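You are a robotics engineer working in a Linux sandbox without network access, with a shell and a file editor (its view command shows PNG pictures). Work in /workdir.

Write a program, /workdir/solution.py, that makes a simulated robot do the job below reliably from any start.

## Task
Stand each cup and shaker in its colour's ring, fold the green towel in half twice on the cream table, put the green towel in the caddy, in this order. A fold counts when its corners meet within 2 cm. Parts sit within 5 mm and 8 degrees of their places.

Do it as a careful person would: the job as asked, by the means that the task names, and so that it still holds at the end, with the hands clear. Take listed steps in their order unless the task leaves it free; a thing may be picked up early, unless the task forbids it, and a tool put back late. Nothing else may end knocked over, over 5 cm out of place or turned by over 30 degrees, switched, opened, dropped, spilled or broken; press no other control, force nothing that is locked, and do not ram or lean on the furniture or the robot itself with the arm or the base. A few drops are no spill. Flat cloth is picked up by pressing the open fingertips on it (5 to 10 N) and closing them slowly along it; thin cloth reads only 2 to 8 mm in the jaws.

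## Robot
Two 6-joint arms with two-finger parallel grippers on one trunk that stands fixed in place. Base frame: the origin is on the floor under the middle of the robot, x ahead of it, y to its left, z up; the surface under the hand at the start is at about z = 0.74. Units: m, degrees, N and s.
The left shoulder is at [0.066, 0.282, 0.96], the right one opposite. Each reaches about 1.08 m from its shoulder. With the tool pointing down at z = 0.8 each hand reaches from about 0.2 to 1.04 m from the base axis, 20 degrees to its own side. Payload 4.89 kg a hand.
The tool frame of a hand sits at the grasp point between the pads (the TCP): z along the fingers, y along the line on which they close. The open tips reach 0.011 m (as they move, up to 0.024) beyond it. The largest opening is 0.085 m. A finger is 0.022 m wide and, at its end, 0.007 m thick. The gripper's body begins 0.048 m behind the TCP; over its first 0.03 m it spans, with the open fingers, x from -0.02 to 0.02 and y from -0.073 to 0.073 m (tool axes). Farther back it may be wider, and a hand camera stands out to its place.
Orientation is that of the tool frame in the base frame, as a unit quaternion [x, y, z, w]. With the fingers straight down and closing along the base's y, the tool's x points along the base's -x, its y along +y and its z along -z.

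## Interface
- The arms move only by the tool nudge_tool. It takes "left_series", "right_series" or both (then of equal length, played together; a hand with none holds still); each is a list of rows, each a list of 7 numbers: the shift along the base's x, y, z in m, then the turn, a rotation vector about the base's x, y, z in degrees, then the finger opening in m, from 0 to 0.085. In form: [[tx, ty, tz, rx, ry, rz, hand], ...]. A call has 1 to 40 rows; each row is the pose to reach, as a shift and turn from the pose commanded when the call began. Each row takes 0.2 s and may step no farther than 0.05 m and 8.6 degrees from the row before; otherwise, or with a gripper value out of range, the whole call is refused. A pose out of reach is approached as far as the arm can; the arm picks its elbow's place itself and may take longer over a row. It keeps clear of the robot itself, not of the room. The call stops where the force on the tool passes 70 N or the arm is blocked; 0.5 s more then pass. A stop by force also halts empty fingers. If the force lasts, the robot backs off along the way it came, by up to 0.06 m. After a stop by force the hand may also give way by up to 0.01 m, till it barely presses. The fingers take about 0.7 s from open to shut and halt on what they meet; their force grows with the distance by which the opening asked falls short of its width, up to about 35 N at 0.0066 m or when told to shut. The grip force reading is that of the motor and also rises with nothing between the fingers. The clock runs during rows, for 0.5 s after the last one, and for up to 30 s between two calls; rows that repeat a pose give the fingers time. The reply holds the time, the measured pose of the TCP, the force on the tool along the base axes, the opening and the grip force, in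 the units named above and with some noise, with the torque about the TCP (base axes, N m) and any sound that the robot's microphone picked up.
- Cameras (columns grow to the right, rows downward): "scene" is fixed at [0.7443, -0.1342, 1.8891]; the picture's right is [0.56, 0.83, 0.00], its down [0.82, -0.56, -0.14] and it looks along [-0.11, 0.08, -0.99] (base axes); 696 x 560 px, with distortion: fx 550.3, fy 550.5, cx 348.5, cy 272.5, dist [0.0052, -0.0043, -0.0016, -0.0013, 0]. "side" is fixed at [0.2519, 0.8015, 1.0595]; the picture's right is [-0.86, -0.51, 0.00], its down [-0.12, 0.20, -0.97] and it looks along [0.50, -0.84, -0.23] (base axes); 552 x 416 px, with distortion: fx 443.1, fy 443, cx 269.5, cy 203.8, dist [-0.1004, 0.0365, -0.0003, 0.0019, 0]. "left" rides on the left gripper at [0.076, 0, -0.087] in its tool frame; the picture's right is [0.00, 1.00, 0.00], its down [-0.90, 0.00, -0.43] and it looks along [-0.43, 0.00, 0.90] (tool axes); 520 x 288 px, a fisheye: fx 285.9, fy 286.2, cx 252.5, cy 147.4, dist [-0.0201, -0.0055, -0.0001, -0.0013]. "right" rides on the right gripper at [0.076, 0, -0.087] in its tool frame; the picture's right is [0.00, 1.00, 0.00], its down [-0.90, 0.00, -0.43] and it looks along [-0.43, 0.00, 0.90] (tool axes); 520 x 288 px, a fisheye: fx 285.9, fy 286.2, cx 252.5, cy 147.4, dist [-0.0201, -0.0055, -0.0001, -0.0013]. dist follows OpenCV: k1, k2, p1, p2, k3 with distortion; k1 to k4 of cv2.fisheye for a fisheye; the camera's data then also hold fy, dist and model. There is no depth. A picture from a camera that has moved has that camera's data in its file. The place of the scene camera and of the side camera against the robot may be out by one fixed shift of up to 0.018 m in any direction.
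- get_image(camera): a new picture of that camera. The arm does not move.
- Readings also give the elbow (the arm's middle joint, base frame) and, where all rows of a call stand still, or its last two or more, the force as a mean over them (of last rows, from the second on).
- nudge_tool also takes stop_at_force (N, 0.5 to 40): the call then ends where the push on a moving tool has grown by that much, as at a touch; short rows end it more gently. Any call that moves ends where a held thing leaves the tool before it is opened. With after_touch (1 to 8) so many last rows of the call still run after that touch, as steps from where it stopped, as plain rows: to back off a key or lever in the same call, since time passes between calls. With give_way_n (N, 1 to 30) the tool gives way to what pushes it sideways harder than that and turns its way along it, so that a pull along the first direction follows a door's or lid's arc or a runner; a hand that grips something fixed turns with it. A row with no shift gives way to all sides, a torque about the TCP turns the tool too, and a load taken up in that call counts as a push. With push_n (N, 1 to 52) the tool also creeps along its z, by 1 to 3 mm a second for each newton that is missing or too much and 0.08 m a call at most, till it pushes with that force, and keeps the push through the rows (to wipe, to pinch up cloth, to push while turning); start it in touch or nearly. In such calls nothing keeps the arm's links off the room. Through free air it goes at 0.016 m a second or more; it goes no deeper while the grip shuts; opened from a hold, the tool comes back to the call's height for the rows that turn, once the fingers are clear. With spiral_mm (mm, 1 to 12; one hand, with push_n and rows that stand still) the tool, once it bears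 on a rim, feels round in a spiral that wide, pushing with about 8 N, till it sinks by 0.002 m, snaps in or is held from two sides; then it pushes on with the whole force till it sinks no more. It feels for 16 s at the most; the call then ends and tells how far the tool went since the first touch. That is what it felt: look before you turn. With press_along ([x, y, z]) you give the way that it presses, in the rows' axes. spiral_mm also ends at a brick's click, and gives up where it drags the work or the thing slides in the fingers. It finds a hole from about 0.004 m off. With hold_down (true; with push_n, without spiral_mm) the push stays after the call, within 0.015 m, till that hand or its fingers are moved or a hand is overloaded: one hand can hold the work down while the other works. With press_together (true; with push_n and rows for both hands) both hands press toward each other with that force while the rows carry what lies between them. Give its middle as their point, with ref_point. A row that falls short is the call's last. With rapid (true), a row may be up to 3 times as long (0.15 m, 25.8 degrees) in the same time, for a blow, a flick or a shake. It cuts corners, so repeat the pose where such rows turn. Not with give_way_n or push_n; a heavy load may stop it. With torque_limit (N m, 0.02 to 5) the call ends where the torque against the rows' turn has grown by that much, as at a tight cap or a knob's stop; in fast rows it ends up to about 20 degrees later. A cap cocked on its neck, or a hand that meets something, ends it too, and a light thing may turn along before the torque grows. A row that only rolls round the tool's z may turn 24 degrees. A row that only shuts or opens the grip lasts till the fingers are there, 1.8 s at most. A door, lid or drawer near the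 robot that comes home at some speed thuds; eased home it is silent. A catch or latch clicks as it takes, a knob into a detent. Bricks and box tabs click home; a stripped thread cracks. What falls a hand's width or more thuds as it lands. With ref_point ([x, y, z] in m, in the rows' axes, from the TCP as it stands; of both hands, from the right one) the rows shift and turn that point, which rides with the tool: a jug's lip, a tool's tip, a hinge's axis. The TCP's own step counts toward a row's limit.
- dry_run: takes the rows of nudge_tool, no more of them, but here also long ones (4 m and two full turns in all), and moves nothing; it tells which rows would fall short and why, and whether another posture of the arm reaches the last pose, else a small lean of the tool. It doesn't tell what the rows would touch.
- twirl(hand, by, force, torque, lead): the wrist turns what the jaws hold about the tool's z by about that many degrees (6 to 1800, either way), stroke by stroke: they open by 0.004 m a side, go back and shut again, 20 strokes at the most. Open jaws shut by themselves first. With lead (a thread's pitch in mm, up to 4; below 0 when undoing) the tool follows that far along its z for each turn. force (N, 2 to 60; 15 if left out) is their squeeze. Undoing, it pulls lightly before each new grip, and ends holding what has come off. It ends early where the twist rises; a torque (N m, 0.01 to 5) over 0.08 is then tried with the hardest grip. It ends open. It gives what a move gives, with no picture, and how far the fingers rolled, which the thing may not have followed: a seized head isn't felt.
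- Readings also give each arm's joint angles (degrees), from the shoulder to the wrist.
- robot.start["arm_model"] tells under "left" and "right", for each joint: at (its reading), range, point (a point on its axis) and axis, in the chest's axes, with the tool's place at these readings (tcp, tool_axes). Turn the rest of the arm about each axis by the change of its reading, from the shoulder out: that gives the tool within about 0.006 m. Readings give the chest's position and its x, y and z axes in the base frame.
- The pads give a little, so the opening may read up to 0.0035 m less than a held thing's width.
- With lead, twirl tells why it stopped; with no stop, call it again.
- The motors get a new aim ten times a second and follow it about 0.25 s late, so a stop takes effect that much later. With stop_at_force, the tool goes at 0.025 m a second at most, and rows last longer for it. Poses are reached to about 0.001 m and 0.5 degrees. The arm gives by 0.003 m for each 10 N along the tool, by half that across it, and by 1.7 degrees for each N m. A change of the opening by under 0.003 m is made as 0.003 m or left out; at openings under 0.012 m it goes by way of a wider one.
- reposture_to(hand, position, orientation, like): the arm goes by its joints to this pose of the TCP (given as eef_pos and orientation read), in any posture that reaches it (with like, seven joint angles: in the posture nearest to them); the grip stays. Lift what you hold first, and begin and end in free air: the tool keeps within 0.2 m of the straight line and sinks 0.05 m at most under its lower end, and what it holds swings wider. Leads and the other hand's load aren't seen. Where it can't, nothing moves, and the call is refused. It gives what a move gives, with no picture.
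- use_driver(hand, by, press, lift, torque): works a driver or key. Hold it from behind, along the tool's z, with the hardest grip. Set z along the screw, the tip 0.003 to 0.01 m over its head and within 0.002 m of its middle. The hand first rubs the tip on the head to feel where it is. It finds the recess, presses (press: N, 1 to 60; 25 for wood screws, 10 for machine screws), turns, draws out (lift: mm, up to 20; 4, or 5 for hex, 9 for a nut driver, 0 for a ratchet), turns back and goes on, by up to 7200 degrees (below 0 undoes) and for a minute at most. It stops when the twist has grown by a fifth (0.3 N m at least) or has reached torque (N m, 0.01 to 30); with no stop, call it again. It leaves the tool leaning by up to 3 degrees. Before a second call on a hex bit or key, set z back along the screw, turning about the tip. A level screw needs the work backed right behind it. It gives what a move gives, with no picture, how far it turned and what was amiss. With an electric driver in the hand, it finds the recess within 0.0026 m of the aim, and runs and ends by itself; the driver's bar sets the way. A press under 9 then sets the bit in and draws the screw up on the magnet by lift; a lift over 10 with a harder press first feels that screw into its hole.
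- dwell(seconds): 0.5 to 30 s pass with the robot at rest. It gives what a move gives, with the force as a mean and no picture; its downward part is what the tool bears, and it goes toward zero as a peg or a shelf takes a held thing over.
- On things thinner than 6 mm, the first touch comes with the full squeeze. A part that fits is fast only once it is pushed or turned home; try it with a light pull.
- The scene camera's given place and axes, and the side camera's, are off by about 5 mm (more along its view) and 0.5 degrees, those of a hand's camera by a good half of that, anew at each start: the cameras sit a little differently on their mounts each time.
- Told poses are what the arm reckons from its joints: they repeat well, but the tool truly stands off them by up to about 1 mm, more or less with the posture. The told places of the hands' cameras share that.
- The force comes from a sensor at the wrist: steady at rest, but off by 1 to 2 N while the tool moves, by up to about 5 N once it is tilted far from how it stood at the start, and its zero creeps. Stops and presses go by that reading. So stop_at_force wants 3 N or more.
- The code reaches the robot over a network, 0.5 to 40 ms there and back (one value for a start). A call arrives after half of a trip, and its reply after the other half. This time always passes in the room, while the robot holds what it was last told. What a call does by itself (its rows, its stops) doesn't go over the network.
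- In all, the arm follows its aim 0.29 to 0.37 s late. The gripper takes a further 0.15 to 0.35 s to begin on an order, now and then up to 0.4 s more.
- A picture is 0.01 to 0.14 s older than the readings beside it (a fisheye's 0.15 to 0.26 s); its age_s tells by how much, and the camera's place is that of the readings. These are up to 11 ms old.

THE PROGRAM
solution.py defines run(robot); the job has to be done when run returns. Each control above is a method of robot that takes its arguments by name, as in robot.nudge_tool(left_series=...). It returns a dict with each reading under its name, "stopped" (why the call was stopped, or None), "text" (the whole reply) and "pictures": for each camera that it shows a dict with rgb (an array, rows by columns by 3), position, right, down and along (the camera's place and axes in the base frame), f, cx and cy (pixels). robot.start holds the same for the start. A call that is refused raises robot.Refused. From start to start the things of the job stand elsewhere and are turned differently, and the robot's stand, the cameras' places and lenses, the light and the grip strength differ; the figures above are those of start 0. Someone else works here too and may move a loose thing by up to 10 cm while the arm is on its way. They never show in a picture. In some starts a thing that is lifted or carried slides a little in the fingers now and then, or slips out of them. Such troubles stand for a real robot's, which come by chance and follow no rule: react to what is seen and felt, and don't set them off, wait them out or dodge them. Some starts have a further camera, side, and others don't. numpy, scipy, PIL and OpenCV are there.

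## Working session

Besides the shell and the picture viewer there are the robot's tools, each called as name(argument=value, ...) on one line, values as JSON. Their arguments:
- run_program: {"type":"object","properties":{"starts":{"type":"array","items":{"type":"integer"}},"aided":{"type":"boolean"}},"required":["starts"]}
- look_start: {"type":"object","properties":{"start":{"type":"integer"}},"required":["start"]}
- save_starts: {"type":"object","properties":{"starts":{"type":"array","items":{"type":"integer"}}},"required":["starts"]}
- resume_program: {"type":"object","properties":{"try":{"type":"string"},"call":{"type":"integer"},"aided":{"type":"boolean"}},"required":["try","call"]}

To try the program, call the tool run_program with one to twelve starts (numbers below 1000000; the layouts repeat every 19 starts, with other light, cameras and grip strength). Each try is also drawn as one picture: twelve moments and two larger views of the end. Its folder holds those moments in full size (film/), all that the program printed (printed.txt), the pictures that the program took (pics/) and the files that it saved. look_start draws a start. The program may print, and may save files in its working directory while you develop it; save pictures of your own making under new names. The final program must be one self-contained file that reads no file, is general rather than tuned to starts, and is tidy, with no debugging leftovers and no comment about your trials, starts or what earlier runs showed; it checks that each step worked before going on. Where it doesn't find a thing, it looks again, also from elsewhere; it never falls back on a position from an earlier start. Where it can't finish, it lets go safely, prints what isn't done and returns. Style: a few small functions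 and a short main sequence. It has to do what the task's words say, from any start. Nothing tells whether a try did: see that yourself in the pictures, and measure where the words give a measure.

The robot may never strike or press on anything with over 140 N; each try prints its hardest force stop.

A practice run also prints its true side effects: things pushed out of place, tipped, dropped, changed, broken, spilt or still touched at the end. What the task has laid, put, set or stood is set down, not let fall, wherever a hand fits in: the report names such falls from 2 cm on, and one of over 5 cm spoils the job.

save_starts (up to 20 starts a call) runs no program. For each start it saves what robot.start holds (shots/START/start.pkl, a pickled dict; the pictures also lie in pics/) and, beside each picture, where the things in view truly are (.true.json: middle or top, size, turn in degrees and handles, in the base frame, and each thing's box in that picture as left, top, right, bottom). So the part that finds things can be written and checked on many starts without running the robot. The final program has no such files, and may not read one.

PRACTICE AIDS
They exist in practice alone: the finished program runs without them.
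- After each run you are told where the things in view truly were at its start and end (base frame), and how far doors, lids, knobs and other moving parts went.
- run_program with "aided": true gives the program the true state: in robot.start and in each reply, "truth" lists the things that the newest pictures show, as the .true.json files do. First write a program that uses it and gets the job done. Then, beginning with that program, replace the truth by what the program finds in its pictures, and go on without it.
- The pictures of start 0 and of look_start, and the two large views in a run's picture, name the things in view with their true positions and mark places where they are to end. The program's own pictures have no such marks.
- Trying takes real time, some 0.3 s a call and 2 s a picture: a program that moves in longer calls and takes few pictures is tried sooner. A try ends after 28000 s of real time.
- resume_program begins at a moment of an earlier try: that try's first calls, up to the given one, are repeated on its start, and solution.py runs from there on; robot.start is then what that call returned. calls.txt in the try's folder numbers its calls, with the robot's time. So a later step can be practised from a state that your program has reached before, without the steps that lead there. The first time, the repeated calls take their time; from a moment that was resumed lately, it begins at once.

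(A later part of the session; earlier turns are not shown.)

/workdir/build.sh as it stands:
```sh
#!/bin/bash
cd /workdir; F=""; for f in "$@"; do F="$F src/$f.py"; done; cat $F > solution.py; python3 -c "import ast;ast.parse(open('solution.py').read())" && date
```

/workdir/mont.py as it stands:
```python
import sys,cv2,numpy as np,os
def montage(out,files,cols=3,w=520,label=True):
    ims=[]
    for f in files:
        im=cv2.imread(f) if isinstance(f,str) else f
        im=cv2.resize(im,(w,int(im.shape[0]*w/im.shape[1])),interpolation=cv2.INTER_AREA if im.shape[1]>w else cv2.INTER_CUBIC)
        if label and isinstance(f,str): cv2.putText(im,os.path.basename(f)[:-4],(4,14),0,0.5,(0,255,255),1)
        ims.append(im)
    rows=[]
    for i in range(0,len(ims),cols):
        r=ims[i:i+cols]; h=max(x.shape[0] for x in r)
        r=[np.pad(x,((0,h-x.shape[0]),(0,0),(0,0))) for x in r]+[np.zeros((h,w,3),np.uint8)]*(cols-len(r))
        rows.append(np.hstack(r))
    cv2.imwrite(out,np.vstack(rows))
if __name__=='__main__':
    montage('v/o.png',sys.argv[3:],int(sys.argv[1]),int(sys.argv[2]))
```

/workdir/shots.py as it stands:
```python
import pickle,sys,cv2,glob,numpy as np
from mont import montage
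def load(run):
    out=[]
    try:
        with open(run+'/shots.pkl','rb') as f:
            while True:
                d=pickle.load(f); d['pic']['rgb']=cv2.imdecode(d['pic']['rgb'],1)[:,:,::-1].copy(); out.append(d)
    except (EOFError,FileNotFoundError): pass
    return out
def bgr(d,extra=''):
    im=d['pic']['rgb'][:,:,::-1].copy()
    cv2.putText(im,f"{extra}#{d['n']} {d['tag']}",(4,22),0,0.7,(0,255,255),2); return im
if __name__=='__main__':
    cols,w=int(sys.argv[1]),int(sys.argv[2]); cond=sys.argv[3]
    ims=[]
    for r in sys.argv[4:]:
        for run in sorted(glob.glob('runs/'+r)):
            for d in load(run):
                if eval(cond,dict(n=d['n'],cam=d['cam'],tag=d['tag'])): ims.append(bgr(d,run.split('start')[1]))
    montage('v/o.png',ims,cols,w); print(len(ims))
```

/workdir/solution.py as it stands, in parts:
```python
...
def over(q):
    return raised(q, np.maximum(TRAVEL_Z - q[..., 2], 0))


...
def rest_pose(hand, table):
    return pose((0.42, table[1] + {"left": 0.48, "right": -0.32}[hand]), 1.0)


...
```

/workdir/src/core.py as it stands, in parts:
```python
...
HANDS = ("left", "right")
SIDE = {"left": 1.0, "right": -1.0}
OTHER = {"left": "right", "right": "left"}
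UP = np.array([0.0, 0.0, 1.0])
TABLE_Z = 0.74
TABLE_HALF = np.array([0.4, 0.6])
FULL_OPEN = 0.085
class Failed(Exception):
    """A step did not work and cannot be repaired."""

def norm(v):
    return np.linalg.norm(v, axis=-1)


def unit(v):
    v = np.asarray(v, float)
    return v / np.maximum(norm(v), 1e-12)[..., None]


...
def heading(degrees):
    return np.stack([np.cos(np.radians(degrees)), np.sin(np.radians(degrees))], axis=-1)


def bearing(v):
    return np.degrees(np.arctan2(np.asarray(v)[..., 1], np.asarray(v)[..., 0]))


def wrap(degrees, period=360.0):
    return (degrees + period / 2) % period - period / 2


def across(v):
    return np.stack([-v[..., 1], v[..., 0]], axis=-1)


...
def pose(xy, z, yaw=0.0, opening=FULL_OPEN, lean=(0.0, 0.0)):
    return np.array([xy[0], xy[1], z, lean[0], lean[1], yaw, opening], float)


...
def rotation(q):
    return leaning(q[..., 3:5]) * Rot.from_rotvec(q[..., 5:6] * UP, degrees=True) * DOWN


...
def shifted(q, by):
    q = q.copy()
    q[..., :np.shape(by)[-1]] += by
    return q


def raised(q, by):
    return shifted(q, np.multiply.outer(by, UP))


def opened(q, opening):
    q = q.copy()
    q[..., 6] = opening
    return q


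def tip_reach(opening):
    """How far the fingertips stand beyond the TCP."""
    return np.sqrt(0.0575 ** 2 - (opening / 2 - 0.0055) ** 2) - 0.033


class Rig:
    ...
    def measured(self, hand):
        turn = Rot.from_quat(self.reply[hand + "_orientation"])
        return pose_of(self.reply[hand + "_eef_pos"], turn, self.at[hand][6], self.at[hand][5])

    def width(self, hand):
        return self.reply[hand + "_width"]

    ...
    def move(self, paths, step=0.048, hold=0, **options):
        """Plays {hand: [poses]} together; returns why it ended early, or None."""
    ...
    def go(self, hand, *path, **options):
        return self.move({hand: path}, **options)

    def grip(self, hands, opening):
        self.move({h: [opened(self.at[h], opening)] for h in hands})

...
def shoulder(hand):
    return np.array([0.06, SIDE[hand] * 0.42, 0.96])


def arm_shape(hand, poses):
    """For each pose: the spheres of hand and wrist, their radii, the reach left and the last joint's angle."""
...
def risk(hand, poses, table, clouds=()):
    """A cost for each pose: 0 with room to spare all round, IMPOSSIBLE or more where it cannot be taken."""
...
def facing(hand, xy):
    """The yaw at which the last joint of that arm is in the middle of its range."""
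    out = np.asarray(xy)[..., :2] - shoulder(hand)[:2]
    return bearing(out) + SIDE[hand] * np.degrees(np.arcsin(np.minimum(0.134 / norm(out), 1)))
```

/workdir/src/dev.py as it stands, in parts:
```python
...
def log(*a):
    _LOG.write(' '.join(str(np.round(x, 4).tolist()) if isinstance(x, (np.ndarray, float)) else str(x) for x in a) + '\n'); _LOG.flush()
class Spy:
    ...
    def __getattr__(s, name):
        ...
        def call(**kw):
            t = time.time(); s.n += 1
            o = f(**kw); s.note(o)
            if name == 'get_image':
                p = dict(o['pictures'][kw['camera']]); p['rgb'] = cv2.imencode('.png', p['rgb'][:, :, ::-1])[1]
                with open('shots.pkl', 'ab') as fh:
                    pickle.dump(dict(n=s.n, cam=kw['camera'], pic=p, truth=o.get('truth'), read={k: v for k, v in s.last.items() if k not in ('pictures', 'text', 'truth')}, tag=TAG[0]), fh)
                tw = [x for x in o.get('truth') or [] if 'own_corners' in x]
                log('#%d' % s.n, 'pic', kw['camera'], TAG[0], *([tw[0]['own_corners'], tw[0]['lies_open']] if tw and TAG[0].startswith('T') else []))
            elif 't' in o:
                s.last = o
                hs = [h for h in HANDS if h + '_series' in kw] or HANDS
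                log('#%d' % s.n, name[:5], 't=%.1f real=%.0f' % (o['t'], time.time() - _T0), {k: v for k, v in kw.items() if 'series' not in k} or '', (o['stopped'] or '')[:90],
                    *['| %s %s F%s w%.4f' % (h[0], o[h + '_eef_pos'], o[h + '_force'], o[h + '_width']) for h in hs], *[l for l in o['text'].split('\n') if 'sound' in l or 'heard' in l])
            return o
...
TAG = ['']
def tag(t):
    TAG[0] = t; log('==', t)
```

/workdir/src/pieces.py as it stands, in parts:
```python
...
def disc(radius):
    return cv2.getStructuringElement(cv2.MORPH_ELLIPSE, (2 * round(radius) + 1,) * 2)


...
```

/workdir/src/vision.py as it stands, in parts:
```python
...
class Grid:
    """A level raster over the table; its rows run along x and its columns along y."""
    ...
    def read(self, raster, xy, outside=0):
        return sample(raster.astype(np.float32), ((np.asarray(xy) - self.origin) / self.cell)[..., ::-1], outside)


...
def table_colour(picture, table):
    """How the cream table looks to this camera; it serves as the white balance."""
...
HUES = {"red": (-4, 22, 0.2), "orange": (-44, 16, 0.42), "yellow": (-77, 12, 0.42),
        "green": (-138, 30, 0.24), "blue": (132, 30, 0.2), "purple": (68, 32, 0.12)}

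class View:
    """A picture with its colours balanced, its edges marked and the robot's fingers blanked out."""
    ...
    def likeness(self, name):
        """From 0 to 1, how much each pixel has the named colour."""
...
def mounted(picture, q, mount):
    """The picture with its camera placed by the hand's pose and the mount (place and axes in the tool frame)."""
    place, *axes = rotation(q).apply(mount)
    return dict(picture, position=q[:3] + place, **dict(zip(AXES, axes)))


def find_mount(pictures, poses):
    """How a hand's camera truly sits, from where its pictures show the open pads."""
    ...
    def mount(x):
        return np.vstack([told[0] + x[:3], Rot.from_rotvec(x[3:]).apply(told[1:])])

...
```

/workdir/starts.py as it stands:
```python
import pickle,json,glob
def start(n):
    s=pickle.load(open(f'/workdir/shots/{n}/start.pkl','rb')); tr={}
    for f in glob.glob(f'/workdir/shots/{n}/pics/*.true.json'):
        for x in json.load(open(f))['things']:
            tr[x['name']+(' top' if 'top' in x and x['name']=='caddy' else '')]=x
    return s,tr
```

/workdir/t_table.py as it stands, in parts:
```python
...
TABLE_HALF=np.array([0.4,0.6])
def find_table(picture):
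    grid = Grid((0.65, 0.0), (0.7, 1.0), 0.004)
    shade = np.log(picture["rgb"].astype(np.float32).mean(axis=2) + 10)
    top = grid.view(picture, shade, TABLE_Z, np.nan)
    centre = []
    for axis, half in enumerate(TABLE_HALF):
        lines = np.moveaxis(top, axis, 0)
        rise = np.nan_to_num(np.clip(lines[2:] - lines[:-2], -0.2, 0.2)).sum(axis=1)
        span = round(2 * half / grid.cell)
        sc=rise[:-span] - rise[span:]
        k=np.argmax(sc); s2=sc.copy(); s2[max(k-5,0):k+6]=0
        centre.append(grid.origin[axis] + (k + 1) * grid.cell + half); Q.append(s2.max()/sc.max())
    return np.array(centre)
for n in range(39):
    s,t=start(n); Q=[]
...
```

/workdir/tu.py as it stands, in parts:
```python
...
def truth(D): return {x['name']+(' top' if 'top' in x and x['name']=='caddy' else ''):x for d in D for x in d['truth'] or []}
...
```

```bash
cd /workdir; python3 - <<'E'
s=open('src/vision.py').read()
s=s.replace('''"green": (-138, 30, 0.24), "blue": (132, 30, 0.2), "purple": (68, 32, 0.12)}''','''"green": (-138, 30, 0.24), "blue": (132, 30, 0.2), "purple": (80, 34, 0.12), "towel": (-145, 25, 0.28)}''')
s+='''

def find_table(picture):
    """The middle of the table, from the steps in brightness at its four edges."""
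    grid = Grid((0.65, 0.0), (0.7, 1.0), 0.004)
    top = grid.view(picture, np.log(picture["rgb"].astype(np.float32).mean(axis=2) + 10), TABLE_Z, np.nan)
    centre = []
    for axis, half in enumerate(TABLE_HALF):
        lines = np.moveaxis(top, axis, 0)
        rise = np.nan_to_num(np.clip(lines[2:] - lines[:-2], -0.2, 0.2)).sum(axis=1)
        span = round(2 * half / grid.cell)
        centre.append(grid.origin[axis] + (np.argmax(rise[:-span] - rise[span:]) + 1) * grid.cell + half)
    return np.array(centre)
'''
open('src/vision.py','w').write(s)
E
cat > src/room.py <<'E'


class Room(Rig):
    """The robot with its cameras calibrated, and what is known about the things on the table."""

    def __init__(self, robot):
        super().__init__(robot)
        pictures = robot.start["pictures"]
        self.table = find_table(pictures["scene"])
        self.white = {camera: table_colour(pictures[camera], self.table) for camera in ("scene", *HANDS)}
        self.mount = {h: find_mount([pictures[h]], [self.measured(h)]) for h in HANDS}

    def look(self, *cameras):
        views = []
        for camera, picture in zip(cameras, self.pictures(*cameras)):
            hands = {h: opened(self.measured(h), min(self.width(h), FULL_OPEN)) for h in HANDS}
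            if camera in HANDS:
                picture = mounted(picture, hands[camera], self.mount[camera])
            views.append(View(picture, self.white[camera], hands.values()))
        return views
E
cat > src/cloth.py <<'E'


# ---------------------------------------------------------------- seeing the towel

LONG, SHORT, CLOTH = 0.48, 0.32, 0.0013
DIAGONAL = np.hypot(LONG, SHORT)


class Outline:
    """The towel's shape on the table, as all the views together leave it."""

    def __init__(self, views, table):
        self.grid = grid = Grid(table, TABLE_HALF + 0.02, 0.002)
        green, seen = np.ones(grid.xy.shape[:2]), np.zeros(grid.xy.shape[:2], bool)
        for view in views:
            clear = grid.view(view.picture, view.clear, TABLE_Z + 0.002) > 0.99
            green = np.minimum(green, np.where(clear, grid.view(view.picture, view.likeness("towel"), TABLE_Z + 0.002), 1))
            seen |= clear
        self.green = (green > 0.5) & seen
        patches = cv2.morphologyEx(self.green.astype(np.uint8), cv2.MORPH_CLOSE, disc(5))
        contours = cv2.findContours(patches, cv2.RETR_EXTERNAL, cv2.CHAIN_APPROX_NONE)[0]
        if not contours or max(map(cv2.contourArea, contours)) * grid.cell ** 2 < 0.002:
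            raise Mishap("the towel is not in view")
        contour = max(contours, key=cv2.contourArea)
        self.mask = cv2.drawContours(np.zeros_like(patches), [contour], -1, 1, -1) > 0
        self.rim = grid.xy[contour[:, 0, 1], contour[:, 0, 0]]
        self.points = grid.xy[self.mask]
        self.area = len(self.points) * grid.cell ** 2
        self.centre = self.points.mean(axis=0)

    def near(self, xy, radius):
        return self.points[norm(self.points - xy) < radius]

    def grip_at(self, tip, inset=0.026):
        """Where, and with which yaw, to pinch that tip of the outline."""
        inward = unit(self.near(tip, 0.05).mean(axis=0) - tip)
        return tip + inset * inward, bearing(inward)

    def farthest(self, direction):
        return self.rim[np.argmax(self.rim @ direction)]

    def tips(self):
        """The points that stick out, those most like a free corner first."""
        tips = np.unique([self.farthest(d) for d in heading(np.arange(0, 360, 10))], axis=0)
        shares = np.array([[len(self.near(tip, r)) * self.grid.cell ** 2 / (np.pi * r * r) for r in (0.03, 0.055)] for tip in tips])
        return tips[np.argsort(abs(shares - 0.25).sum(axis=1) + shares[:, 1])]
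E
cat > src/towel.py <<'E'


# ---------------------------------------------------------------- handling the towel

def reaching(hand, q):
    """The pose with as much more lean toward the shoulder as the arm needs to get there."""
    poses = np.tile(q, (14, 1))
    poses[:, 3:5] += np.arange(0, 70, 5)[:, None] * unit(shoulder(hand)[:2] - q[:2])
    return poses[np.argmax(np.minimum(arm_shape(hand, poses)[2], 0.025))]


def in_range(hand, xy, yaw, period=360.0):
    middle = facing(hand, xy)
    return middle + np.clip(wrap(yaw - middle, period), -155, 155)


def holding(room):
    return [h for h in HANDS if room.at[h][6] == 0 and room.width(h) > 0.0005]


def pinch(room, spots, layers=1, opening=0.062, press=0.0015):
    """Pinches the towel up at {hand: (xy, yaw)}."""
    def touching(h, height, width):
        return pose(spots[h][0], TABLE_Z + layers * CLOTH + tip_reach(width) + height, spots[h][1], width)

    hands = list(spots)
    room.move({h: [shifted(opened(room.at[h], opening), max(0.86 - room.at[h][2], 0) * UP), touching(h, 0.1, opening)] for h in hands})
    for _ in range(3):
        room.move({h: [touching(h, 0.02, opening), touching(h, 0.008, opening)] for h in hands})
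        room.move({h: [touching(h, -press, opening)] for h in hands}, step=0.005)
        room.move({h: [touching(h, -press, w) for w in np.linspace(opening, 0, 4)[1:]] for h in hands})
        room.move({h: [touching(h, 0.012, 0)] for h in hands}, step=0.02)
        hands = [h for h in hands if h not in holding(room)]
        if not hands:
            return
        opening, press = min(opening + 0.01, FULL_OPEN), press + 0.001
    raise Mishap("the towel was not caught")


def carry(room, *stages, **options):
    """Moves through the stages, each {hand: pose}, and checks that the towel stays in the fingers."""
    held = holding(room)
    for stage in stages:
        for _ in range(2):
            stop = room.move({h: [reaching(h, q)] for h, q in stage.items()}, **options)
            if holding(room) != held:
                raise Mishap("the towel slipped")
            if "left the tool" not in (stop or ""):
                break
    return stop


def release(room, hands):
    """Sets down what these hands hold of the towel and draws them back along the fingers."""
    room.move({h: [pose(room.at[h], min(room.at[h][2], 0.775), room.at[h][5], 0, room.at[h][3:5])] for h in hands})
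    room.grip(hands, 0.02)
    room.move({h: [shifted(room.at[h], rotation(room.at[h]).apply([0, 0, -0.05])), raised(room.at[h], 0.12)] for h in hands})


def watch_pose(hand, xy):
    return reaching(hand, pose((xy[0], xy[1] + SIDE[hand] * 0.17), 1.06, -90 * SIDE[hand]))


def look_at_towel(room, xy, hands=HANDS):
    room.move({h: [watch_pose(h, xy)] for h in hands})
    return Outline(room.look(*hands), room.table)


def find_towel(room):
    room.move({h: [over(room.at[h]), rest_pose(h, room.table)] for h in HANDS})
    return look_at_towel(room, Outline(room.look("scene"), room.table).centre)


def middle_lane(room):
    return room.table[1] + 0.05


def pinch_a_tip(room, outline):
    """Pinches the likeliest corner that a hand can get at."""
    for tip in outline.tips():
        xy, yaw = outline.grip_at(tip)
        for hand in sorted(HANDS, key=lambda h: norm(shoulder(h)[:2] - xy)):
            q = pose(xy, 0.775, in_range(hand, xy, yaw))
            if risk(hand, q[None], room.table)[0] < 1:
                room.go(OTHER[hand], rest_pose(OTHER[hand], room.table))
                pinch(room, {hand: (xy, q[5])})
                return hand
    raise Failed("the towel is out of reach")


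def take_tail(room, hand):
    """Hangs the towel from this hand, trails it over the table and pinches its far tip with the other."""
    side, other = SIDE[hand], OTHER[hand]
    x, y = room.table[0] - 0.22, np.clip(middle_lane(room), -0.06, 0.06)

    def stage(along, z):
        return {hand: pose((x, y + side * along), z, -90 * side, 0)}

    room.go(other, pose((0.42, y - side * 0.55), 1.0, 45 * side))
    q = room.at[hand]
    carry(room, {hand: pose(q, 1.0, q[5], 0)}, stage(-0.05, 1.2), stage(-0.2, 1.35))
    carry(room, stage(-0.12, 1.27), stage(0.2, 0.98), stage(0.36, 0.86), step=0.04)
    outline = look_at_towel(room, (x, y - side * 0.08), [other])
    xy, yaw = outline.grip_at(outline.rim[np.argmax(norm(outline.rim - room.at[hand][:2]))])
    pinch(room, {other: (xy, in_range(other, xy, yaw))})


def pair(centre, direction, span, z, yaws=(0.0, 0.0), lean=(0.0, 0.0)):
    """Both hands span apart, the left in that direction from the right, with their yaws against that line."""
    return {h: pose(centre + SIDE[h] * span / 2 * heading(direction), z, direction + yaw, 0, lean) for h, yaw in zip(HANDS, yaws)}


def span_of(room):
    return norm(room.at["left"][:2] - room.at["right"][:2])


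def stretch(room):
    """Draws the hands apart until the towel is taut; tells how far apart they are then."""
    centre = np.array([room.table[0] - 0.2, middle_lane(room)])
    carry(room, pair(centre, 90, span_of(room) - 0.02, 0.87, (-180, 0)))
    carry(room, pair(centre, 90, DIAGONAL, 0.87, (-180, 0)), stop_at_force=4)
    return span_of(room)


def lay(room, span, depth, end, yaws, lean=0.0):
    """Hangs the towel between the hands and lays it out toward the robot, the hands ending at x = end."""
    def stage(x, z, lean=0.0):
        return pair(np.array([x, middle_lane(room)]), 90, span, z, yaws, (-lean, 0))

    top = TABLE_Z + depth + 0.04
    carry(room, {h: raised(room.at[h], max(top - 0.08 - room.at[h][2], 0)) for h in HANDS}, stage(end + depth + 0.12, top))
    carry(room, stage(end + depth, top - 0.05), stage(end + 0.07, 0.82, lean), stage(end, 0.775, lean), step=0.035)


def take_ear(room, span):
    """Lays the towel doubled along its diagonal and pinches the corner that lies next to the right hand."""
    lay(room, span, 0.27, room.table[0] - 0.29, (-180, 0))
    release(room, ["right"])
    outline = look_at_towel(room, (room.table[0] - 0.12, middle_lane(room) - 0.05), ["right"])
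    xy, yaw = outline.grip_at(outline.farthest(heading(-30)))
    pinch(room, {"right": (xy, in_range("right", xy, yaw))})


def spread(room):
    """Lays the towel out flat, its long side across the robot."""
    hand = (holding(room) or [pinch_a_tip(room, find_towel(room))])[0]
    for _ in range(3):
        take_tail(room, hand)
        span = stretch(room)
        if span > DIAGONAL - 0.085:
            break
        release(room, [hand])
        hand = OTHER[hand]
    take_ear(room, span - 0.015)
    lay(room, LONG - 0.045, SHORT, room.table[0] - 0.3, (-135, -45), 30)
    release(room, HANDS)
E
python3 - <<'E'
s=open('/workdir/src/core.py').read()
s=s.replace('''def norm(v):''','''class Mishap(Exception):
    """A step did not work and can be begun again."""


def norm(v):''',1)
open('/workdir/src/core.py','w').write(s)
s=open('/workdir/src/dev.py').read()
s+='''
import os, functools, traceback
START = int(os.getcwd().split('start')[-1].split('_')[0]) if 'start' in os.getcwd() else 0
def _short(x):
    if isinstance(x, (np.ndarray, float)): return str(np.round(x, 3).tolist())
    if isinstance(x, dict): return '{' + ', '.join(f'{k}: {_short(v)}' for k, v in x.items()) + '}'
    if isinstance(x, (list, tuple)): return '(' + ', '.join(map(_short, x)) + ')'
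    if type(x).__name__ == 'Piece': return f'{x.name} {_short(x.centre)} {_short(x.axis)}'
    return str(x) if isinstance(x, (str, int, bool, type(None))) else ''
def trace(*names):
    for name in names:
        def wrap_(f, name=name):
            def g(*a, **k):
                old = TAG[0]; TAG[0] = old + '/' + name; log('==', TAG[0], *map(_short, a), _short(k) if k else '')
                try:
                    r = f(*a, **k)
                    if r is not None and _short(r): log('=>', name, _short(r))
                    return r
                except Exception as e:
                    log('!!', name, type(e).__name__, e); raise
                finally: TAG[0] = old
            return g
        globals()[name] = wrap_(globals()[name])
'''
s=s.replace("if tw and TAG[0].startswith('T') else []","if tw and ('towel' in TAG[0] or TAG[0].startswith('T')) else []")
open('/workdir/src/dev.py','w').write(s)
E
cat > src/exp6.py <<'E'
trace('pinch', 'find_towel', 'look_at_towel', 'pinch_a_tip', 'take_tail', 'stretch', 'lay', 'take_ear', 'spread', 'release')
VAR = [dict(order=1, w=0.06, lean=45, press=0.002), dict(order=2, w=0.06, lean=45, press=0.002), dict(order=1, w=0.08, lean=45, press=0.003),
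       dict(order=1, w=0.045, lean=25, press=0.002)][START % 4]
def corners(room, xy=None):
    c = np.array(room.robot.truth['green towel']['centre']) if xy is None else xy
    try: look_at_towel(room, c)
    except Mishap: pass
    return np.array(room.robot.truth['green towel']['own_corners'])[:, :2]
def drape(room, a, b, depth, layers, end):
    u = unit(a - b); u = u * np.sign(u[0] + 0.3 * u[1]); b0 = bearing(u); span = norm(a - b) - 0.04; m = (a + b) / 2
    yaws = (0, 0) if b0 < 45 else (-180, 0)
    p = pair(m, b0, span, 0, yaws)
    pinch(room, {h: (p[h][:2], p[h][5]) for h in HANDS}, layers, VAR['w'], VAR['press']); log('WIDTHS', room.width('left'), room.width('right'))
    lay(room, span, depth, end, yaws, VAR['lean']); room.look('scene')
    release(room, HANDS)
def run(robot):
    room = Room(Spy(robot)); tr = room.robot.truth; T = room.table; log(VAR)
    for k in range(3):
        try:
            TAG[0] = 'T'; spread(room)
            tag('T flat'); c = corners(room, (T[0] - 0.14, middle_lane(room)))
            if tr['green towel']['lies_open'] < 0.85: continue
            tag('T fold1')
            if VAR['order'] == 1: drape(room, (c[0] + c[1]) / 2, (c[2] + c[3]) / 2, 0.24, 1, T[0] - 0.25)
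            else: drape(room, (c[0] + c[3]) / 2, (c[2] + c[1]) / 2, 0.16, 1, T[0] - 0.25)
            c = corners(room, (T[0] - 0.14, middle_lane(room)))
            log('FOLD1', *((c[0] - c[1], c[3] - c[2]) if VAR['order'] == 1 else (c[0] - c[3], c[1] - c[2])))
            tag('T fold2'); mid = c.mean(0)
            back = across(unit(c[0] + c[1] - c[2] - c[3] if VAR['order'] == 1 else c[0] + c[3] - c[1] - c[2])); back *= -np.sign(back[0])
            if VAR['order'] == 1: drape(room, mid, mid + 0.236 * back, 0.16, 2, T[0] - 0.22)
            else:
                room.go('left', rest_pose('left', T)); pinch(room, {'right': (mid + 0.09 * back, bearing(-back))}, 2, VAR['w'], VAR['press']); log('WIDTHS', room.width('right'))
                q = room.at['right']; y = middle_lane(room); e = T[0] - 0.25
                carry(room, {'right': raised(q, 0.2)}, *[{'right': pose((x, y), z, 90, 0, (-l, 0))} for x, z, l in ((e + 0.36, 1.02, 0), (e + 0.24, 0.97, 0), (e + 0.07, 0.82, 45), (e, 0.775, 45))], step=0.035)
                release(room, ['right'])
            c = corners(room, (T[0] - 0.14, middle_lane(room))); log('FOLD2', c - c.mean(0)); print('folded'); return
        except Mishap as e:
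            log('MISHAP', e)
            if len(holding(room)) == 2: release(room, ['right'])
            for h in HANDS:
                if h not in holding(room): room.go(h, opened(over(room.at[h]), 0.06))
E
./build.sh core vision pieces move room cloth towel dev exp6 && cat > t_fake.py <<'E'
# kinematic stand-in for the robot: catches exceptions and impossible poses before a real try
import sys,os,numpy as np
from scipy.spatial.transform import Rotation as Rot
from starts import start
class Fake:
    class Refused(Exception): pass
    def __init__(s,n):
        s.start,tr=start(n); s.start['truth']=list(tr.values()); s.r={k:v for k,v in s.start.items() if k!='pictures'}; s.r['stopped']=None; s.r['text']=''; s.poses=[]
    def nudge_tool(s,**k):
        r=dict(s.r)
        for h in ('left','right'):
            rows=k.get(h+'_series')
            if rows:
                rows=np.array(rows); assert len(rows)<=40 and np.isfinite(rows).all(); R=Rot.from_rotvec(np.vstack([[0,0,0],rows[:,3:6]]),degrees=True)
                assert np.degrees((R[1:]*R[:-1].inv()).magnitude()).max()<=8.6, 'turn'
                assert np.linalg.norm(np.diff(np.vstack([[0,0,0],rows[:,:3]]),axis=0),axis=1).max()<=0.05
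                r[h+'_eef_pos']=np.array(r[h+'_eef_pos'])+rows[-1,:3]; r[h+'_orientation']=(R[-1]*Rot.from_quat(r[h+'_orientation'])).as_quat(); r[h+'_width']=max(rows[-1,6],0.002); n=len(rows)
                s.poses.append((h,r[h+'_eef_pos'],r[h+'_orientation']))
        r['t']+=0.5+0.2*n; s.r=r; return r
    def dwell(s,seconds): return s.r
    def get_image(s,camera): return dict(pictures={camera:s.start['pictures'][camera]},truth=s.start['truth'])
if __name__=='__main__':
    n=int(sys.argv[1]); f=Fake(n); os.makedirs(f'/tmp/fake_start{n}',exist_ok=True); os.chdir(f'/tmp/fake_start{n}'); os.system('rm -f log.txt shots.pkl')
    g={'__name__':'sol'}; exec(compile(open('/workdir/solution.py').read(),'/workdir/solution.py','exec'),g)
    if len(sys.argv)>2: exec(sys.argv[2],g)
    g['run'](f)
E
python3 t_fake.py 1 "
_O=Outline
Room.look=lambda s,*c:[View(s.robot.start['pictures']['scene'],s.white['scene'])]
_t=Spy.note
def note(s,o):
    _t(s,o); s.truth['green towel']['lies_open']=1
Spy.note=note"; grep -E "==|=>|!!|FOLD" /tmp/fake_start1/log.txt | cut -c1-150 | head -50; tail -n 1 /tmp/fake_start1/log.txt
```

```text
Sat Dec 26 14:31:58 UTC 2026
folded
== T/spread  
== T/spread/find_towel  
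== T/spread/find_towel/look_at_towel  [0.7, -0.061] 
== T/spread/pinch_a_tip   
== T/spread/pinch_a_tip/pinch  {left: ([0.737, 0.009], -101.567)} 
=> pinch_a_tip left
== T/spread/take_tail  left 
== T/spread/take_tail/look_at_towel  (0.438, -0.082) (right) 
== T/spread/take_tail/pinch  {right: ([0.78, -0.119], 133.76)} 
== T/spread/stretch  
=> stretch 0.577
== T/spread/take_ear  0.562 
== T/spread/take_ear/lay  0.562 0.27 0.368 (-180, 0) 
== T/spread/take_ear/release  (right) 
== T/spread/take_ear/look_at_towel  (0.538, -0.052) (right) 
== T/spread/take_ear/pinch  {right: ([0.782, -0.117], 139.536)} 
== T/spread/lay  0.435 0.32 0.358 (-135, -45) 30 
== T/spread/release  (left, right) 
== T flat
== T flat/look_at_towel  (0.518, -0.002) 
== T fold1
== T fold1/pinch  {left: ([0.744, -0.097], -66.508), right: ([0.688, 0.031], -66.508)} 1 0.06 0.002 
== T fold1/lay  0.139 0.16 0.408 (0, 0) 45 
== T fold1/release  (left, right) 
== T fold1/look_at_towel  (0.518, -0.002) 
FOLD1 [0.121, -0.044] [0.076, -0.015]
== T fold2
== T fold2/pinch  {right: ([0.634, -0.069], 23.492)} 2 0.06 0.002 
== T fold2/release  (right) 
== T fold2/look_at_towel  (0.518, -0.002) 
FOLD2 [[0.0247, 0.0602], [0.0737, -0.0898], [-0.0023, -0.0748], [-0.0963, 0.1042]]
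FOLD2 [[0.0247, 0.0602], [0.0737, -0.0898], [-0.0023, -0.0748], [-0.0963, 0.1042]]
```

run_program(starts=[1,2,6,7,8,11,12,13], aided=true)

```text
start 1: the program ran to its end; ended at 421 s after 231 calls; force stops 0; side effects: none; picture: runs/012_start1/film.png
truly, at the start (base frame, m): red picnic cup middle [0.777, 0.386, 0.783], turned -91.0 degrees; yellow picnic cup middle [0.607, 0.389, 0.783], turned -91.0 degrees; blue picnic cup middle [0.862, 0.384, 0.783], turned -91.0 degrees; orange picnic cup middle [0.698, 0.363, 0.783], turned 80.0 degrees; salt shaker middle [0.691, 0.303, 0.784], turned -91.0 degrees; pepper shaker middle [0.864, 0.27, 0.784], turned -142.0 degrees; herb shaker middle [0.632, 0.297, 0.784], turned -155.0 degrees; spice shaker middle [0.796, 0.312, 0.784], turned 156.0 degrees; green towel middle [0.699, -0.051, 0.763], its own corners [[0.741, 0.027, 0.741], [0.79, -0.123, 0.742], [0.714, -0.108, 0.81], [0.62, 0.071, 0.742]], 24% lying open; cream table top [0.639, -0.039, 0.74], turned 90.0 degrees; caddy top [0.642, -0.429, 0.746], turned -90.0 degrees; cup board middle [0.734, 0.347, 0.744], turned -91.0 degrees; caddy middle [0.704, -0.429, 0.758], turned -90.0 degrees
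truly, at the end (base frame, m): red picnic cup middle [0.777, 0.386, 0.783], turned -91.0 degrees; yellow picnic cup middle [0.607, 0.389, 0.783], turned -91.0 degrees; blue picnic cup middle [0.862, 0.384, 0.783], turned -91.0 degrees; orange picnic cup middle [0.698, 0.363, 0.783], turned 80.0 degrees; salt shaker middle [0.691, 0.303, 0.784], turned -91.0 degrees; pepper shaker middle [0.864, 0.27, 0.784], turned -142.0 degrees; herb shaker middle [0.632, 0.297, 0.784], turned -155.0 degrees; spice shaker middle [0.796, 0.312, 0.784], turned 156.0 degrees; green towel middle [0.543, -0.01, 0.754], its own corners [[0.616, -0.016, 0.741], [0.657, -0.026, 0.761], [0.675, -0.027, 0.745], [0.627, -0.038, 0.741]], 26% lying open; cream table top [0.639, -0.039, 0.74], turned 90.0 degrees; caddy top [0.642, -0.429, 0.746], turned -90.0 degrees; cup board middle [0.734, 0.347, 0.744], turned -91.0 degrees
folded

start 2: the program ran to its end; ended at 376 s after 214 calls; force stops 1, the hardest at 70 N; side effects: none; picture: runs/012_start2/film.png
truly, at the start (base frame, m): red picnic cup middle [0.702, 0.319, 0.783], turned -93.0 degrees; yellow picnic cup middle [0.532, 0.327, 0.783], turned -93.0 degrees; blue picnic cup middle [0.773, 0.338, 0.783], turned 85.0 degrees; orange picnic cup middle [0.617, 0.323, 0.783], turned -93.0 degrees; salt shaker middle [0.582, 0.249, 0.784], turned -10.0 degrees; pepper shaker middle [0.787, 0.21, 0.784], turned 5.0 degrees; herb shaker middle [0.528, 0.242, 0.784], turned -93.0 degrees; spice shaker middle [0.721, 0.255, 0.784], turned 70.0 degrees; green towel middle [0.665, -0.093, 0.762], its own corners [[0.695, -0.024, 0.741], [0.749, -0.178, 0.744], [0.688, -0.137, 0.783], [0.649, 0.045, 0.741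]], 25% lying open; cream table top [0.589, -0.139, 0.74], turned 90.0 degrees; caddy top [0.592, -0.529, 0.746], turned -90.0 degrees; cup board middle [0.658, 0.281, 0.744], turned -93.0 degrees; green outlet valve middle [0.639, 0.565, 0.757], turned -90.0 degrees; chrome valve cover middle [0.709, 0.565, 0.759], turned -90.0 degrees; orange plunger middle [0.844, 0.565, 0.797], turned -90.0 degrees; yellow ball cage middle [0.639, 0.645, 0.759], turned -90.0 degrees
truly, at the end (base frame, m): red picnic cup middle [0.702, 0.319, 0.783], turned -93.0 degrees; yellow picnic cup middle [0.532, 0.327, 0.783], turned -93.0 degrees; blue picnic cup middle [0.773, 0.338, 0.783], turned 85.0 degrees; orange picnic cup middle [0.617, 0.323, 0.783], turned -93.0 degrees; salt shaker middle [0.582, 0.249, 0.784], turned -10.0 degrees; pepper shaker middle [0.787, 0.21, 0.784], turned 5.0 degrees; herb shaker middle [0.528, 0.242, 0.784], turned -93.0 degrees; spice shaker middle [0.721, 0.255, 0.784], turned 70.0 degrees; green towel middle [0.445, -0.112, 0.746], its own corners [[0.44, -0.344, 0.749], [0.351, 0.001, 0.766], [0.564, 0.126, 0.741], [0.532, -0.337, 0.741]], 65% lying open; cream table top [0.589, -0.139, 0.74], turned 90.0 degrees; caddy top [0.592, -0.529, 0.746], turned -90.0 degrees; cup board middle [0.658, 0.281, 0.744], turned -93.0 degrees

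start 6: the program ran to its end; ended at 389 s after 214 calls; force stops 0; side effects: none; picture: runs/012_start6/film.png
truly, at the start (base frame, m): red picnic cup middle [0.752, 0.282, 0.783], turned 172.0 degrees; yellow picnic cup middle [0.597, 0.222, 0.783], turned -82.0 degrees; blue picnic cup middle [0.849, 0.259, 0.783], turned -82.0 degrees; orange picnic cup middle [0.681, 0.234, 0.783], turned -82.0 degrees; salt shaker middle [0.72, 0.123, 0.784], turned 34.0 degrees; pepper shaker middle [0.877, 0.199, 0.784], turned 68.0 degrees; herb shaker middle [0.78, 0.209, 0.784], turned -1.0 degrees; spice shaker middle [0.812, 0.161, 0.784], turned -55.0 degrees; green towel middle [0.725, -0.101, 0.762], its own corners [[0.782, -0.037, 0.741], [0.8, -0.18, 0.745], [0.739, -0.14, 0.799], [0.705, 0.039, 0.741]], 24% lying open; cream table top [0.639, -0.189, 0.74], turned 90.0 degrees; caddy top [0.642, -0.579, 0.746], turned -90.0 degrees; caddy middle [0.704, -0.579, 0.758], turned -90.0 degrees
truly, at the end (base frame, m): red picnic cup middle [0.752, 0.282, 0.783], turned 172.0 degrees; yellow picnic cup middle [0.597, 0.222, 0.783], turned -82.0 degrees; blue picnic cup middle [0.849, 0.259, 0.783], turned -82.0 degrees; orange picnic cup middle [0.681, 0.234, 0.783], turned -82.0 degrees; salt shaker middle [0.72, 0.123, 0.784], turned 34.0 degrees; pepper shaker middle [0.877, 0.199, 0.784], turned 68.0 degrees; herb shaker middle [0.78, 0.209, 0.784], turned -1.0 degrees; spice shaker middle [0.812, 0.161, 0.784], turned -55.0 degrees; green towel middle [0.494, -0.149, 0.744], its own corners [[0.424, 0.088, 0.75], [0.44, -0.353, 0.742], [0.659, -0.373, 0.757], [0.579, 0.052, 0.745]], 75% lying open; cream table top [0.639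, -0.189, 0.74], turned 90.0 degrees; caddy top [0.642, -0.579, 0.746], turned -90.0 degrees; cup board middle [0.729, 0.201, 0.744], turned -82.0 degrees

start 7: the program ran to its end; ended at 340 s after 192 calls; force stops 0; side effects: none; picture: runs/012_start7/film.png
truly, at the start (base frame, m): red picnic cup middle [0.701, 0.466, 0.783], turned 30.0 degrees; yellow picnic cup middle [0.526, 0.441, 0.783], turned -90.0 degrees; blue picnic cup middle [0.831, 0.431, 0.781], turned 49.0 degrees; orange picnic cup middle [0.612, 0.495, 0.78], turned -111.0 degrees; salt shaker middle [0.686, 0.332, 0.784], turned -58.0 degrees; pepper shaker middle [0.775, 0.266, 0.756], turned 180.0 degrees; herb shaker middle [0.544, 0.374, 0.784], turned -179.0 degrees; spice shaker middle [0.694, 0.39, 0.784], turned -166.0 degrees; green towel middle [0.692, 0.011, 0.76], its own corners [[0.713, 0.078, 0.746], [0.797, -0.039, 0.744], [0.724, -0.025, 0.786], [0.614, 0.132, 0.741]], 26% lying open; cream table top [0.589, 0.011, 0.74], turned 90.0 degrees; caddy top [0.592, -0.379, 0.746], turned -90.0 degrees; cup board middle [0.654, 0.401, 0.744], turned -90.0 degrees; caddy middle [0.654, -0.379, 0.758], turned -90.0 degrees
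truly, at the end (base frame, m): red picnic cup middle [0.701, 0.466, 0.783], turned 30.0 degrees; yellow picnic cup middle [0.526, 0.441, 0.783], turned -90.0 degrees; blue picnic cup middle [0.831, 0.431, 0.781], turned 49.0 degrees; orange picnic cup middle [0.612, 0.495, 0.78], turned -111.0 degrees; salt shaker middle [0.686, 0.332, 0.784], turned -58.0 degrees; pepper shaker middle [0.775, 0.266, 0.756], turned 180.0 degrees; herb shaker middle [0.544, 0.374, 0.784], turned -179.0 degrees; spice shaker middle [0.694, 0.39, 0.784], turned -166.0 degrees; green towel middle [0.448, 0.066, 0.745], its own corners [[0.57, 0.308, 0.745], [0.566, -0.141, 0.741], [0.369, -0.178, 0.756], [0.413, 0.247, 0.755]], 67% lying open; cream table top [0.589, 0.011, 0.74], turned 90.0 degrees; caddy top [0.592, -0.379, 0.746], turned -90.0 degrees; cup board middle [0.654, 0.401, 0.744], turned -90.0 degrees

start 8: the program ran to its end; ended at 315 s after 178 calls; force stops 0; side effects: none; picture: runs/012_start8/film.png
truly, at the start (base frame, m): red picnic cup middle [0.793, 0.394, 0.783], turned -7.0 degrees; yellow picnic cup middle [0.574, 0.413, 0.783], turned -13.0 degrees; blue picnic cup middle [0.868, 0.376, 0.783], turned -178.0 degrees; orange picnic cup middle [0.665, 0.443, 0.781], turned 66.0 degrees; salt shaker middle [0.627, 0.296, 0.784], turned 58.0 degrees; pepper shaker middle [0.831, 0.306, 0.784], turned -90.0 degrees; herb shaker middle [0.576, 0.306, 0.784], turned -90.0 degrees; spice shaker middle [0.759, 0.219, 0.756], turned -1.0 degrees; green towel middle [0.685, -0.034, 0.762], its own corners [[0.723, 0.029, 0.747], [0.756, -0.122, 0.742], [0.687, -0.1, 0.801], [0.649, 0.121, 0.741]], 24% lying open; cream table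 top [0.639, -0.039, 0.74], turned 90.0 degrees; caddy top [0.642, -0.429, 0.746], turned -90.0 degrees; cup board middle [0.704, 0.351, 0.744], turned -90.0 degrees; caddy middle [0.704, -0.429, 0.758], turned -90.0 degrees
truly, at the end (base frame, m): red picnic cup middle [0.793, 0.394, 0.783], turned -7.0 degrees; yellow picnic cup middle [0.574, 0.413, 0.783], turned -13.0 degrees; blue picnic cup middle [0.868, 0.376, 0.783], turned -178.0 degrees; orange picnic cup middle [0.665, 0.443, 0.781], turned 66.0 degrees; salt shaker middle [0.627, 0.296, 0.784], turned 58.0 degrees; pepper shaker middle [0.831, 0.306, 0.784], turned -90.0 degrees; herb shaker middle [0.576, 0.306, 0.784], turned -90.0 degrees; spice shaker middle [0.759, 0.219, 0.756], turned -1.0 degrees; green towel middle [0.468, 0.013, 0.743], its own corners [[0.614, 0.244, 0.741], [0.616, -0.227, 0.741], [0.382, -0.223, 0.743], [0.401, 0.236, 0.743]], 80% lying open; cream table top [0.639, -0.039, 0.74], turned 90.0 degrees; caddy top [0.642, -0.429, 0.746], turned -90.0 degrees; cup board middle [0.704, 0.351, 0.744], turned -90.0 degrees

start 11: the program ran to its end; ended at 273 s after 152 calls; force stops 0; side effects: none; picture: runs/012_start11/film.png
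truly, at the start (base frame, m): red picnic cup middle [0.82, 0.471, 0.783], turned -138.0 degrees; yellow picnic cup middle [0.628, 0.439, 0.783], turned -89.0 degrees; blue picnic cup middle [0.917, 0.481, 0.783], turned -18.0 degrees; orange picnic cup middle [0.713, 0.441, 0.783], turned -89.0 degrees; salt shaker middle [0.692, 0.264, 0.756], turned 179.0 degrees; pepper shaker middle [0.865, 0.381, 0.784], turned 66.0 degrees; herb shaker middle [0.708, 0.379, 0.784], turned -110.0 degrees; spice shaker middle [0.766, 0.369, 0.784], turned -79.0 degrees; green towel middle [0.738, 0.013, 0.762], its own corners [[0.73, 0.093, 0.75], [0.852, 0.001, 0.743], [0.794, -0.029, 0.793], [0.619, 0.103, 0.741]], 24% lying open; cream table top [0.689, 0.011, 0.74], turned 90.0 degrees; caddy top [0.692, -0.379, 0.746], turned -90.0 degrees; cup board middle [0.757, 0.401, 0.744], turned -89.0 degrees; caddy middle [0.754, -0.379, 0.758], turned -90.0 degrees; green outlet valve middle [0.739, 0.715, 0.757], turned -90.0 degrees; chrome valve cover middle [0.809, 0.715, 0.759], turned -90.0 degrees; yellow ball cage middle [0.739, 0.795, 0.759], turned -90.0 degrees
truly, at the end (base frame, m): red picnic cup middle [0.82, 0.471, 0.783], turned -138.0 degrees; yellow picnic cup middle [0.628, 0.439, 0.783], turned -89.0 degrees; blue picnic cup middle [0.917, 0.481, 0.783], turned -18.0 degrees; orange picnic cup middle [0.713, 0.441, 0.783], turned -89.0 degrees; salt shaker middle [0.666, 0.265, 0.756], turned 179.0 degrees; pepper shaker middle [0.865, 0.381, 0.784], turned 66.0 degrees; herb shaker middle [0.708, 0.379, 0.784], turned -110.0 degrees; spice shaker middle [0.766, 0.369, 0.784], turned -79.0 degrees; green towel middle [0.532, 0.042, 0.745], its own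 corners [[0.401, 0.276, 0.75], [0.407, -0.174, 0.758], [0.679, -0.2, 0.747], [0.669, 0.256, 0.792]], 82% lying open; cream table top [0.689, 0.011, 0.74], turned 90.0 degrees; caddy top [0.692, -0.379, 0.746], turned -90.0 degrees; cup board middle [0.757, 0.401, 0.744], turned -89.0 degrees

start 12: the program ran to its end; ended at 383 s after 217 calls; force stops 0; side effects: none; picture: runs/012_start12/film.png
truly, at the start (base frame, m): red picnic cup middle [0.8, 0.398, 0.78], turned -50.0 degrees; yellow picnic cup middle [0.628, 0.36, 0.783], turned 76.0 degrees; blue picnic cup middle [0.881, 0.341, 0.783], turned -90.0 degrees; orange picnic cup middle [0.711, 0.341, 0.783], turned -90.0 degrees; salt shaker middle [0.68, 0.251, 0.784], turned -15.0 degrees; pepper shaker middle [0.975, 0.248, 0.756], turned -94.0 degrees; herb shaker middle [0.746, 0.168, 0.756], turned 1.0 degrees; spice shaker middle [0.809, 0.238, 0.784], turned -72.0 degrees; green towel middle [0.794, -0.071, 0.762], its own corners [[0.839, -0.006, 0.751], [0.891, -0.137, 0.744], [0.8, -0.131, 0.821], [0.712, 0.065, 0.741]], 27% lying open; cream table top [0.689, -0.089, 0.74], turned 90.0 degrees; caddy top [0.692, -0.479, 0.746], turned -90.0 degrees; cup board middle [0.754, 0.301, 0.744], turned -90.0 degrees; green outlet valve middle [0.739, 0.615, 0.757], turned -90.0 degrees
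truly, at the end (base frame, m): red picnic cup middle [0.8, 0.398, 0.78], turned -50.0 degrees; yellow picnic cup middle [0.628, 0.36, 0.783], turned 76.0 degrees; blue picnic cup middle [0.881, 0.341, 0.783], turned -90.0 degrees; orange picnic cup middle [0.711, 0.341, 0.783], turned -90.0 degrees; salt shaker middle [0.68, 0.251, 0.784], turned -15.0 degrees; pepper shaker middle [0.975, 0.248, 0.756], turned -94.0 degrees; herb shaker middle [0.746, 0.168, 0.756], turned 1.0 degrees; spice shaker middle [0.809, 0.238, 0.784], turned -72.0 degrees; green towel middle [0.497, -0.035, 0.744], its own corners [[0.683, -0.253, 0.744], [0.581, 0.199, 0.754], [0.403, 0.2, 0.741], [0.445, -0.253, 0.761]], 75% lying open; cream table top [0.689, -0.089, 0.74], turned 90.0 degrees; caddy top [0.692, -0.479, 0.746], turned -90.0 degrees; cup board middle [0.754, 0.301, 0.744], turned -90.0 degrees

start 13: the program ran to its end; ended at 81 s after 46 calls; force stops 0; side effects: picnic towel is still touched; picture: runs/012_start13/film.png
truly, at the start (base frame, m): red picnic cup middle [0.863, 0.195, 0.783], turned -108.0 degrees; yellow picnic cup middle [0.716, 0.298, 0.781], turned 87.0 degrees; blue picnic cup middle [0.96, 0.195, 0.783], turned -67.0 degrees; orange picnic cup middle [0.782, 0.221, 0.783], turned -108.0 degrees; salt shaker middle [0.726, 0.168, 0.784], turned -7.0 degrees; pepper shaker middle [0.625, 0.093, 0.756], turned -18.0 degrees; herb shaker middle [0.784, 0.129, 0.784], turned -180.0 degrees; spice shaker middle [0.689, 0.127, 0.784], turned 79.0 degrees; green towel middle [0.798, -0.204, 0.763], its own corners [[0.803, -0.128, 0.741], [0.911, -0.25, 0.743], [0.806, -0.22, 0.797], [0.715, -0.073, 0.741]], 26% lying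 open; cream table top [0.739, -0.189, 0.74], turned 90.0 degrees; caddy top [0.742, -0.579, 0.746], turned -90.0 degrees; cup board middle [0.81, 0.17, 0.744], turned -108.0 degrees
truly, at the end (base frame, m): red picnic cup middle [0.863, 0.195, 0.783], turned -108.0 degrees; yellow picnic cup middle [0.716, 0.298, 0.781], turned 87.0 degrees; blue picnic cup middle [0.96, 0.195, 0.783], turned -67.0 degrees; orange picnic cup middle [0.782, 0.221, 0.783], turned -108.0 degrees; salt shaker middle [0.726, 0.168, 0.784], turned -7.0 degrees; pepper shaker middle [0.625, 0.093, 0.756], turned -18.0 degrees; herb shaker middle [0.784, 0.129, 0.784], turned -180.0 degrees; spice shaker middle [0.689, 0.127, 0.784], turned 79.0 degrees; green towel middle [0.517, -0.399, 0.79], its own corners [[0.53, -0.336, 0.754], [0.572, -0.353, 0.741], [0.495, -0.28, 0.742], [0.517, -0.287, 0.752]], 14% lying open; cream table top [0.739, -0.189, 0.74], turned 90.0 degrees; caddy top [0.742, -0.579, 0.746], turned -90.0 degrees; caddy middle [0.804, -0.579, 0.758], turned -90.0 degrees; cup board middle [0.81, 0.17, 0.744], turned -108.0 degrees
```

```bash
cd /workdir; cat > sumlog.py <<'E'
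import sys,glob,re
for run in sorted(glob.glob('runs/'+sys.argv[1])):
    out=[]
    for l in open(run+'/log.txt'):
        l=l.strip()
        if l.startswith('=='):
            n=l.split()[1].split('/')[-1] if '/' in l else l[3:]
            if n not in ('look_at_towel','release','find_towel','pinch_a_tip','pinch','lay'): out.append(n)
        elif l.startswith('=>') and 'pinch_a' not in l: out.append(l[3:].split(' ',1)[1])
        elif l.startswith(('MISHAP','FOLD','WIDTH')): out.append(l.replace('the towel ',''))
        elif ' pic right T flat' in l: out.append('OPEN '+l.split()[-1])
        elif 'left the tool' in l: out.append('slip'+l.split()[0]+re.search(r'\((\w)',l).group(1))
        elif 'limit' in l: out.append('FORCE'+l.split()[0])
    print(run[5:],'; '.join(out), re.findall(r'real=\d+',open(run+'/log.txt').read())[-1])
E
python3 sumlog.py '012*'; python3 shots.py 5 384 "cam=='right' and tag.startswith('T f') or tag.endswith('take_ear/look_at_towel')" '012_start[167]' '012_start8'
```

```text
012_start1 spread; take_tail; stretch; 0.397; take_tail; stretch; 0.541; take_ear; T flat; T; OPEN 0.7; spread; take_tail; stretch; 0.569; take_ear; T flat; T; OPEN 0.43; spread; take_tail; stretch; 0.523; take_ear; T flat; T; OPEN 0.85; T fold1; T; WIDTHS 0.0029 0.0029; T; T; T; FOLD1 [0.0, -0.027] [-0.061, -0.022]; T fold2; T; WIDTHS 0.0112; T; T; FOLD2 [[-0.0278, 0.0107], [0.0132, 0.0007], [0.0312, -0.0003], [-0.0168, -0.0113]] real=1448
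012_start11 spread; take_tail; stretch; 0.532; take_ear; T flat; T; OPEN 0.42; spread; take_tail; stretch; 0.519; take_ear; slip#106r; MISHAP slipped; spread; take_tail; stretch; 0.556; take_ear; T flat; T; OPEN 0.82 real=1016
012_start12 spread; take_tail; stretch; 0.557; take_ear; T flat; T; OPEN 0.36; spread; take_tail; stretch; 0.394; take_tail; stretch; 0.455; take_tail; stretch; 0.453; take_ear; T flat; T; OPEN 0.23; spread; take_tail; stretch; 0.534; take_ear; T flat; T; OPEN 0.75 real=1431
012_start13 spread; take_tail; MISHAP is not in view; spread; take_tail; MISHAP is not in view; spread; take_tail; MISHAP is not in view real=377
012_start2 spread; take_tail; stretch; 0.423; take_tail; stretch; 0.557; take_ear; T flat; T; OPEN 0.37; spread; take_tail; stretch; 0.493; take_ear; T flat; T; OPEN 0.43; spread; take_tail; stretch; 0.477; take_tail; stretch; 0.523; take_ear; FORCE#209; T flat; T; OPEN 0.65 real=1434
012_start6 spread; take_tail; stretch; 0.43; take_tail; stretch; 0.518; take_ear; T flat; T; OPEN 0.42; spread; take_tail; stretch; 0.54; take_ear; T flat; T; OPEN 0.34; spread; take_tail; stretch; 0.387; take_tail; stretch; 0.517; take_ear; T flat; T; OPEN 0.75 real=1497
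012_start7 spread; take_tail; stretch; 0.37; take_tail; stretch; 0.487; take_tail; stretch; 0.534; take_ear; slip#88l; MISHAP slipped; spread; take_tail; stretch; 0.576; take_ear; T flat; T; OPEN 0.29; spread; take_tail; stretch; 0.497; take_ear; T flat; T; OPEN 0.67 real=1273
012_start8 spread; take_tail; stretch; 0.504; take_ear; T flat; T; OPEN 0.53; spread; take_tail; stretch; 0.549; take_ear; slip#107r; T flat; T; OPEN 0.34; spread; take_tail; stretch; 0.533; take_ear; T flat; T; OPEN 0.8 real=1110
25
```

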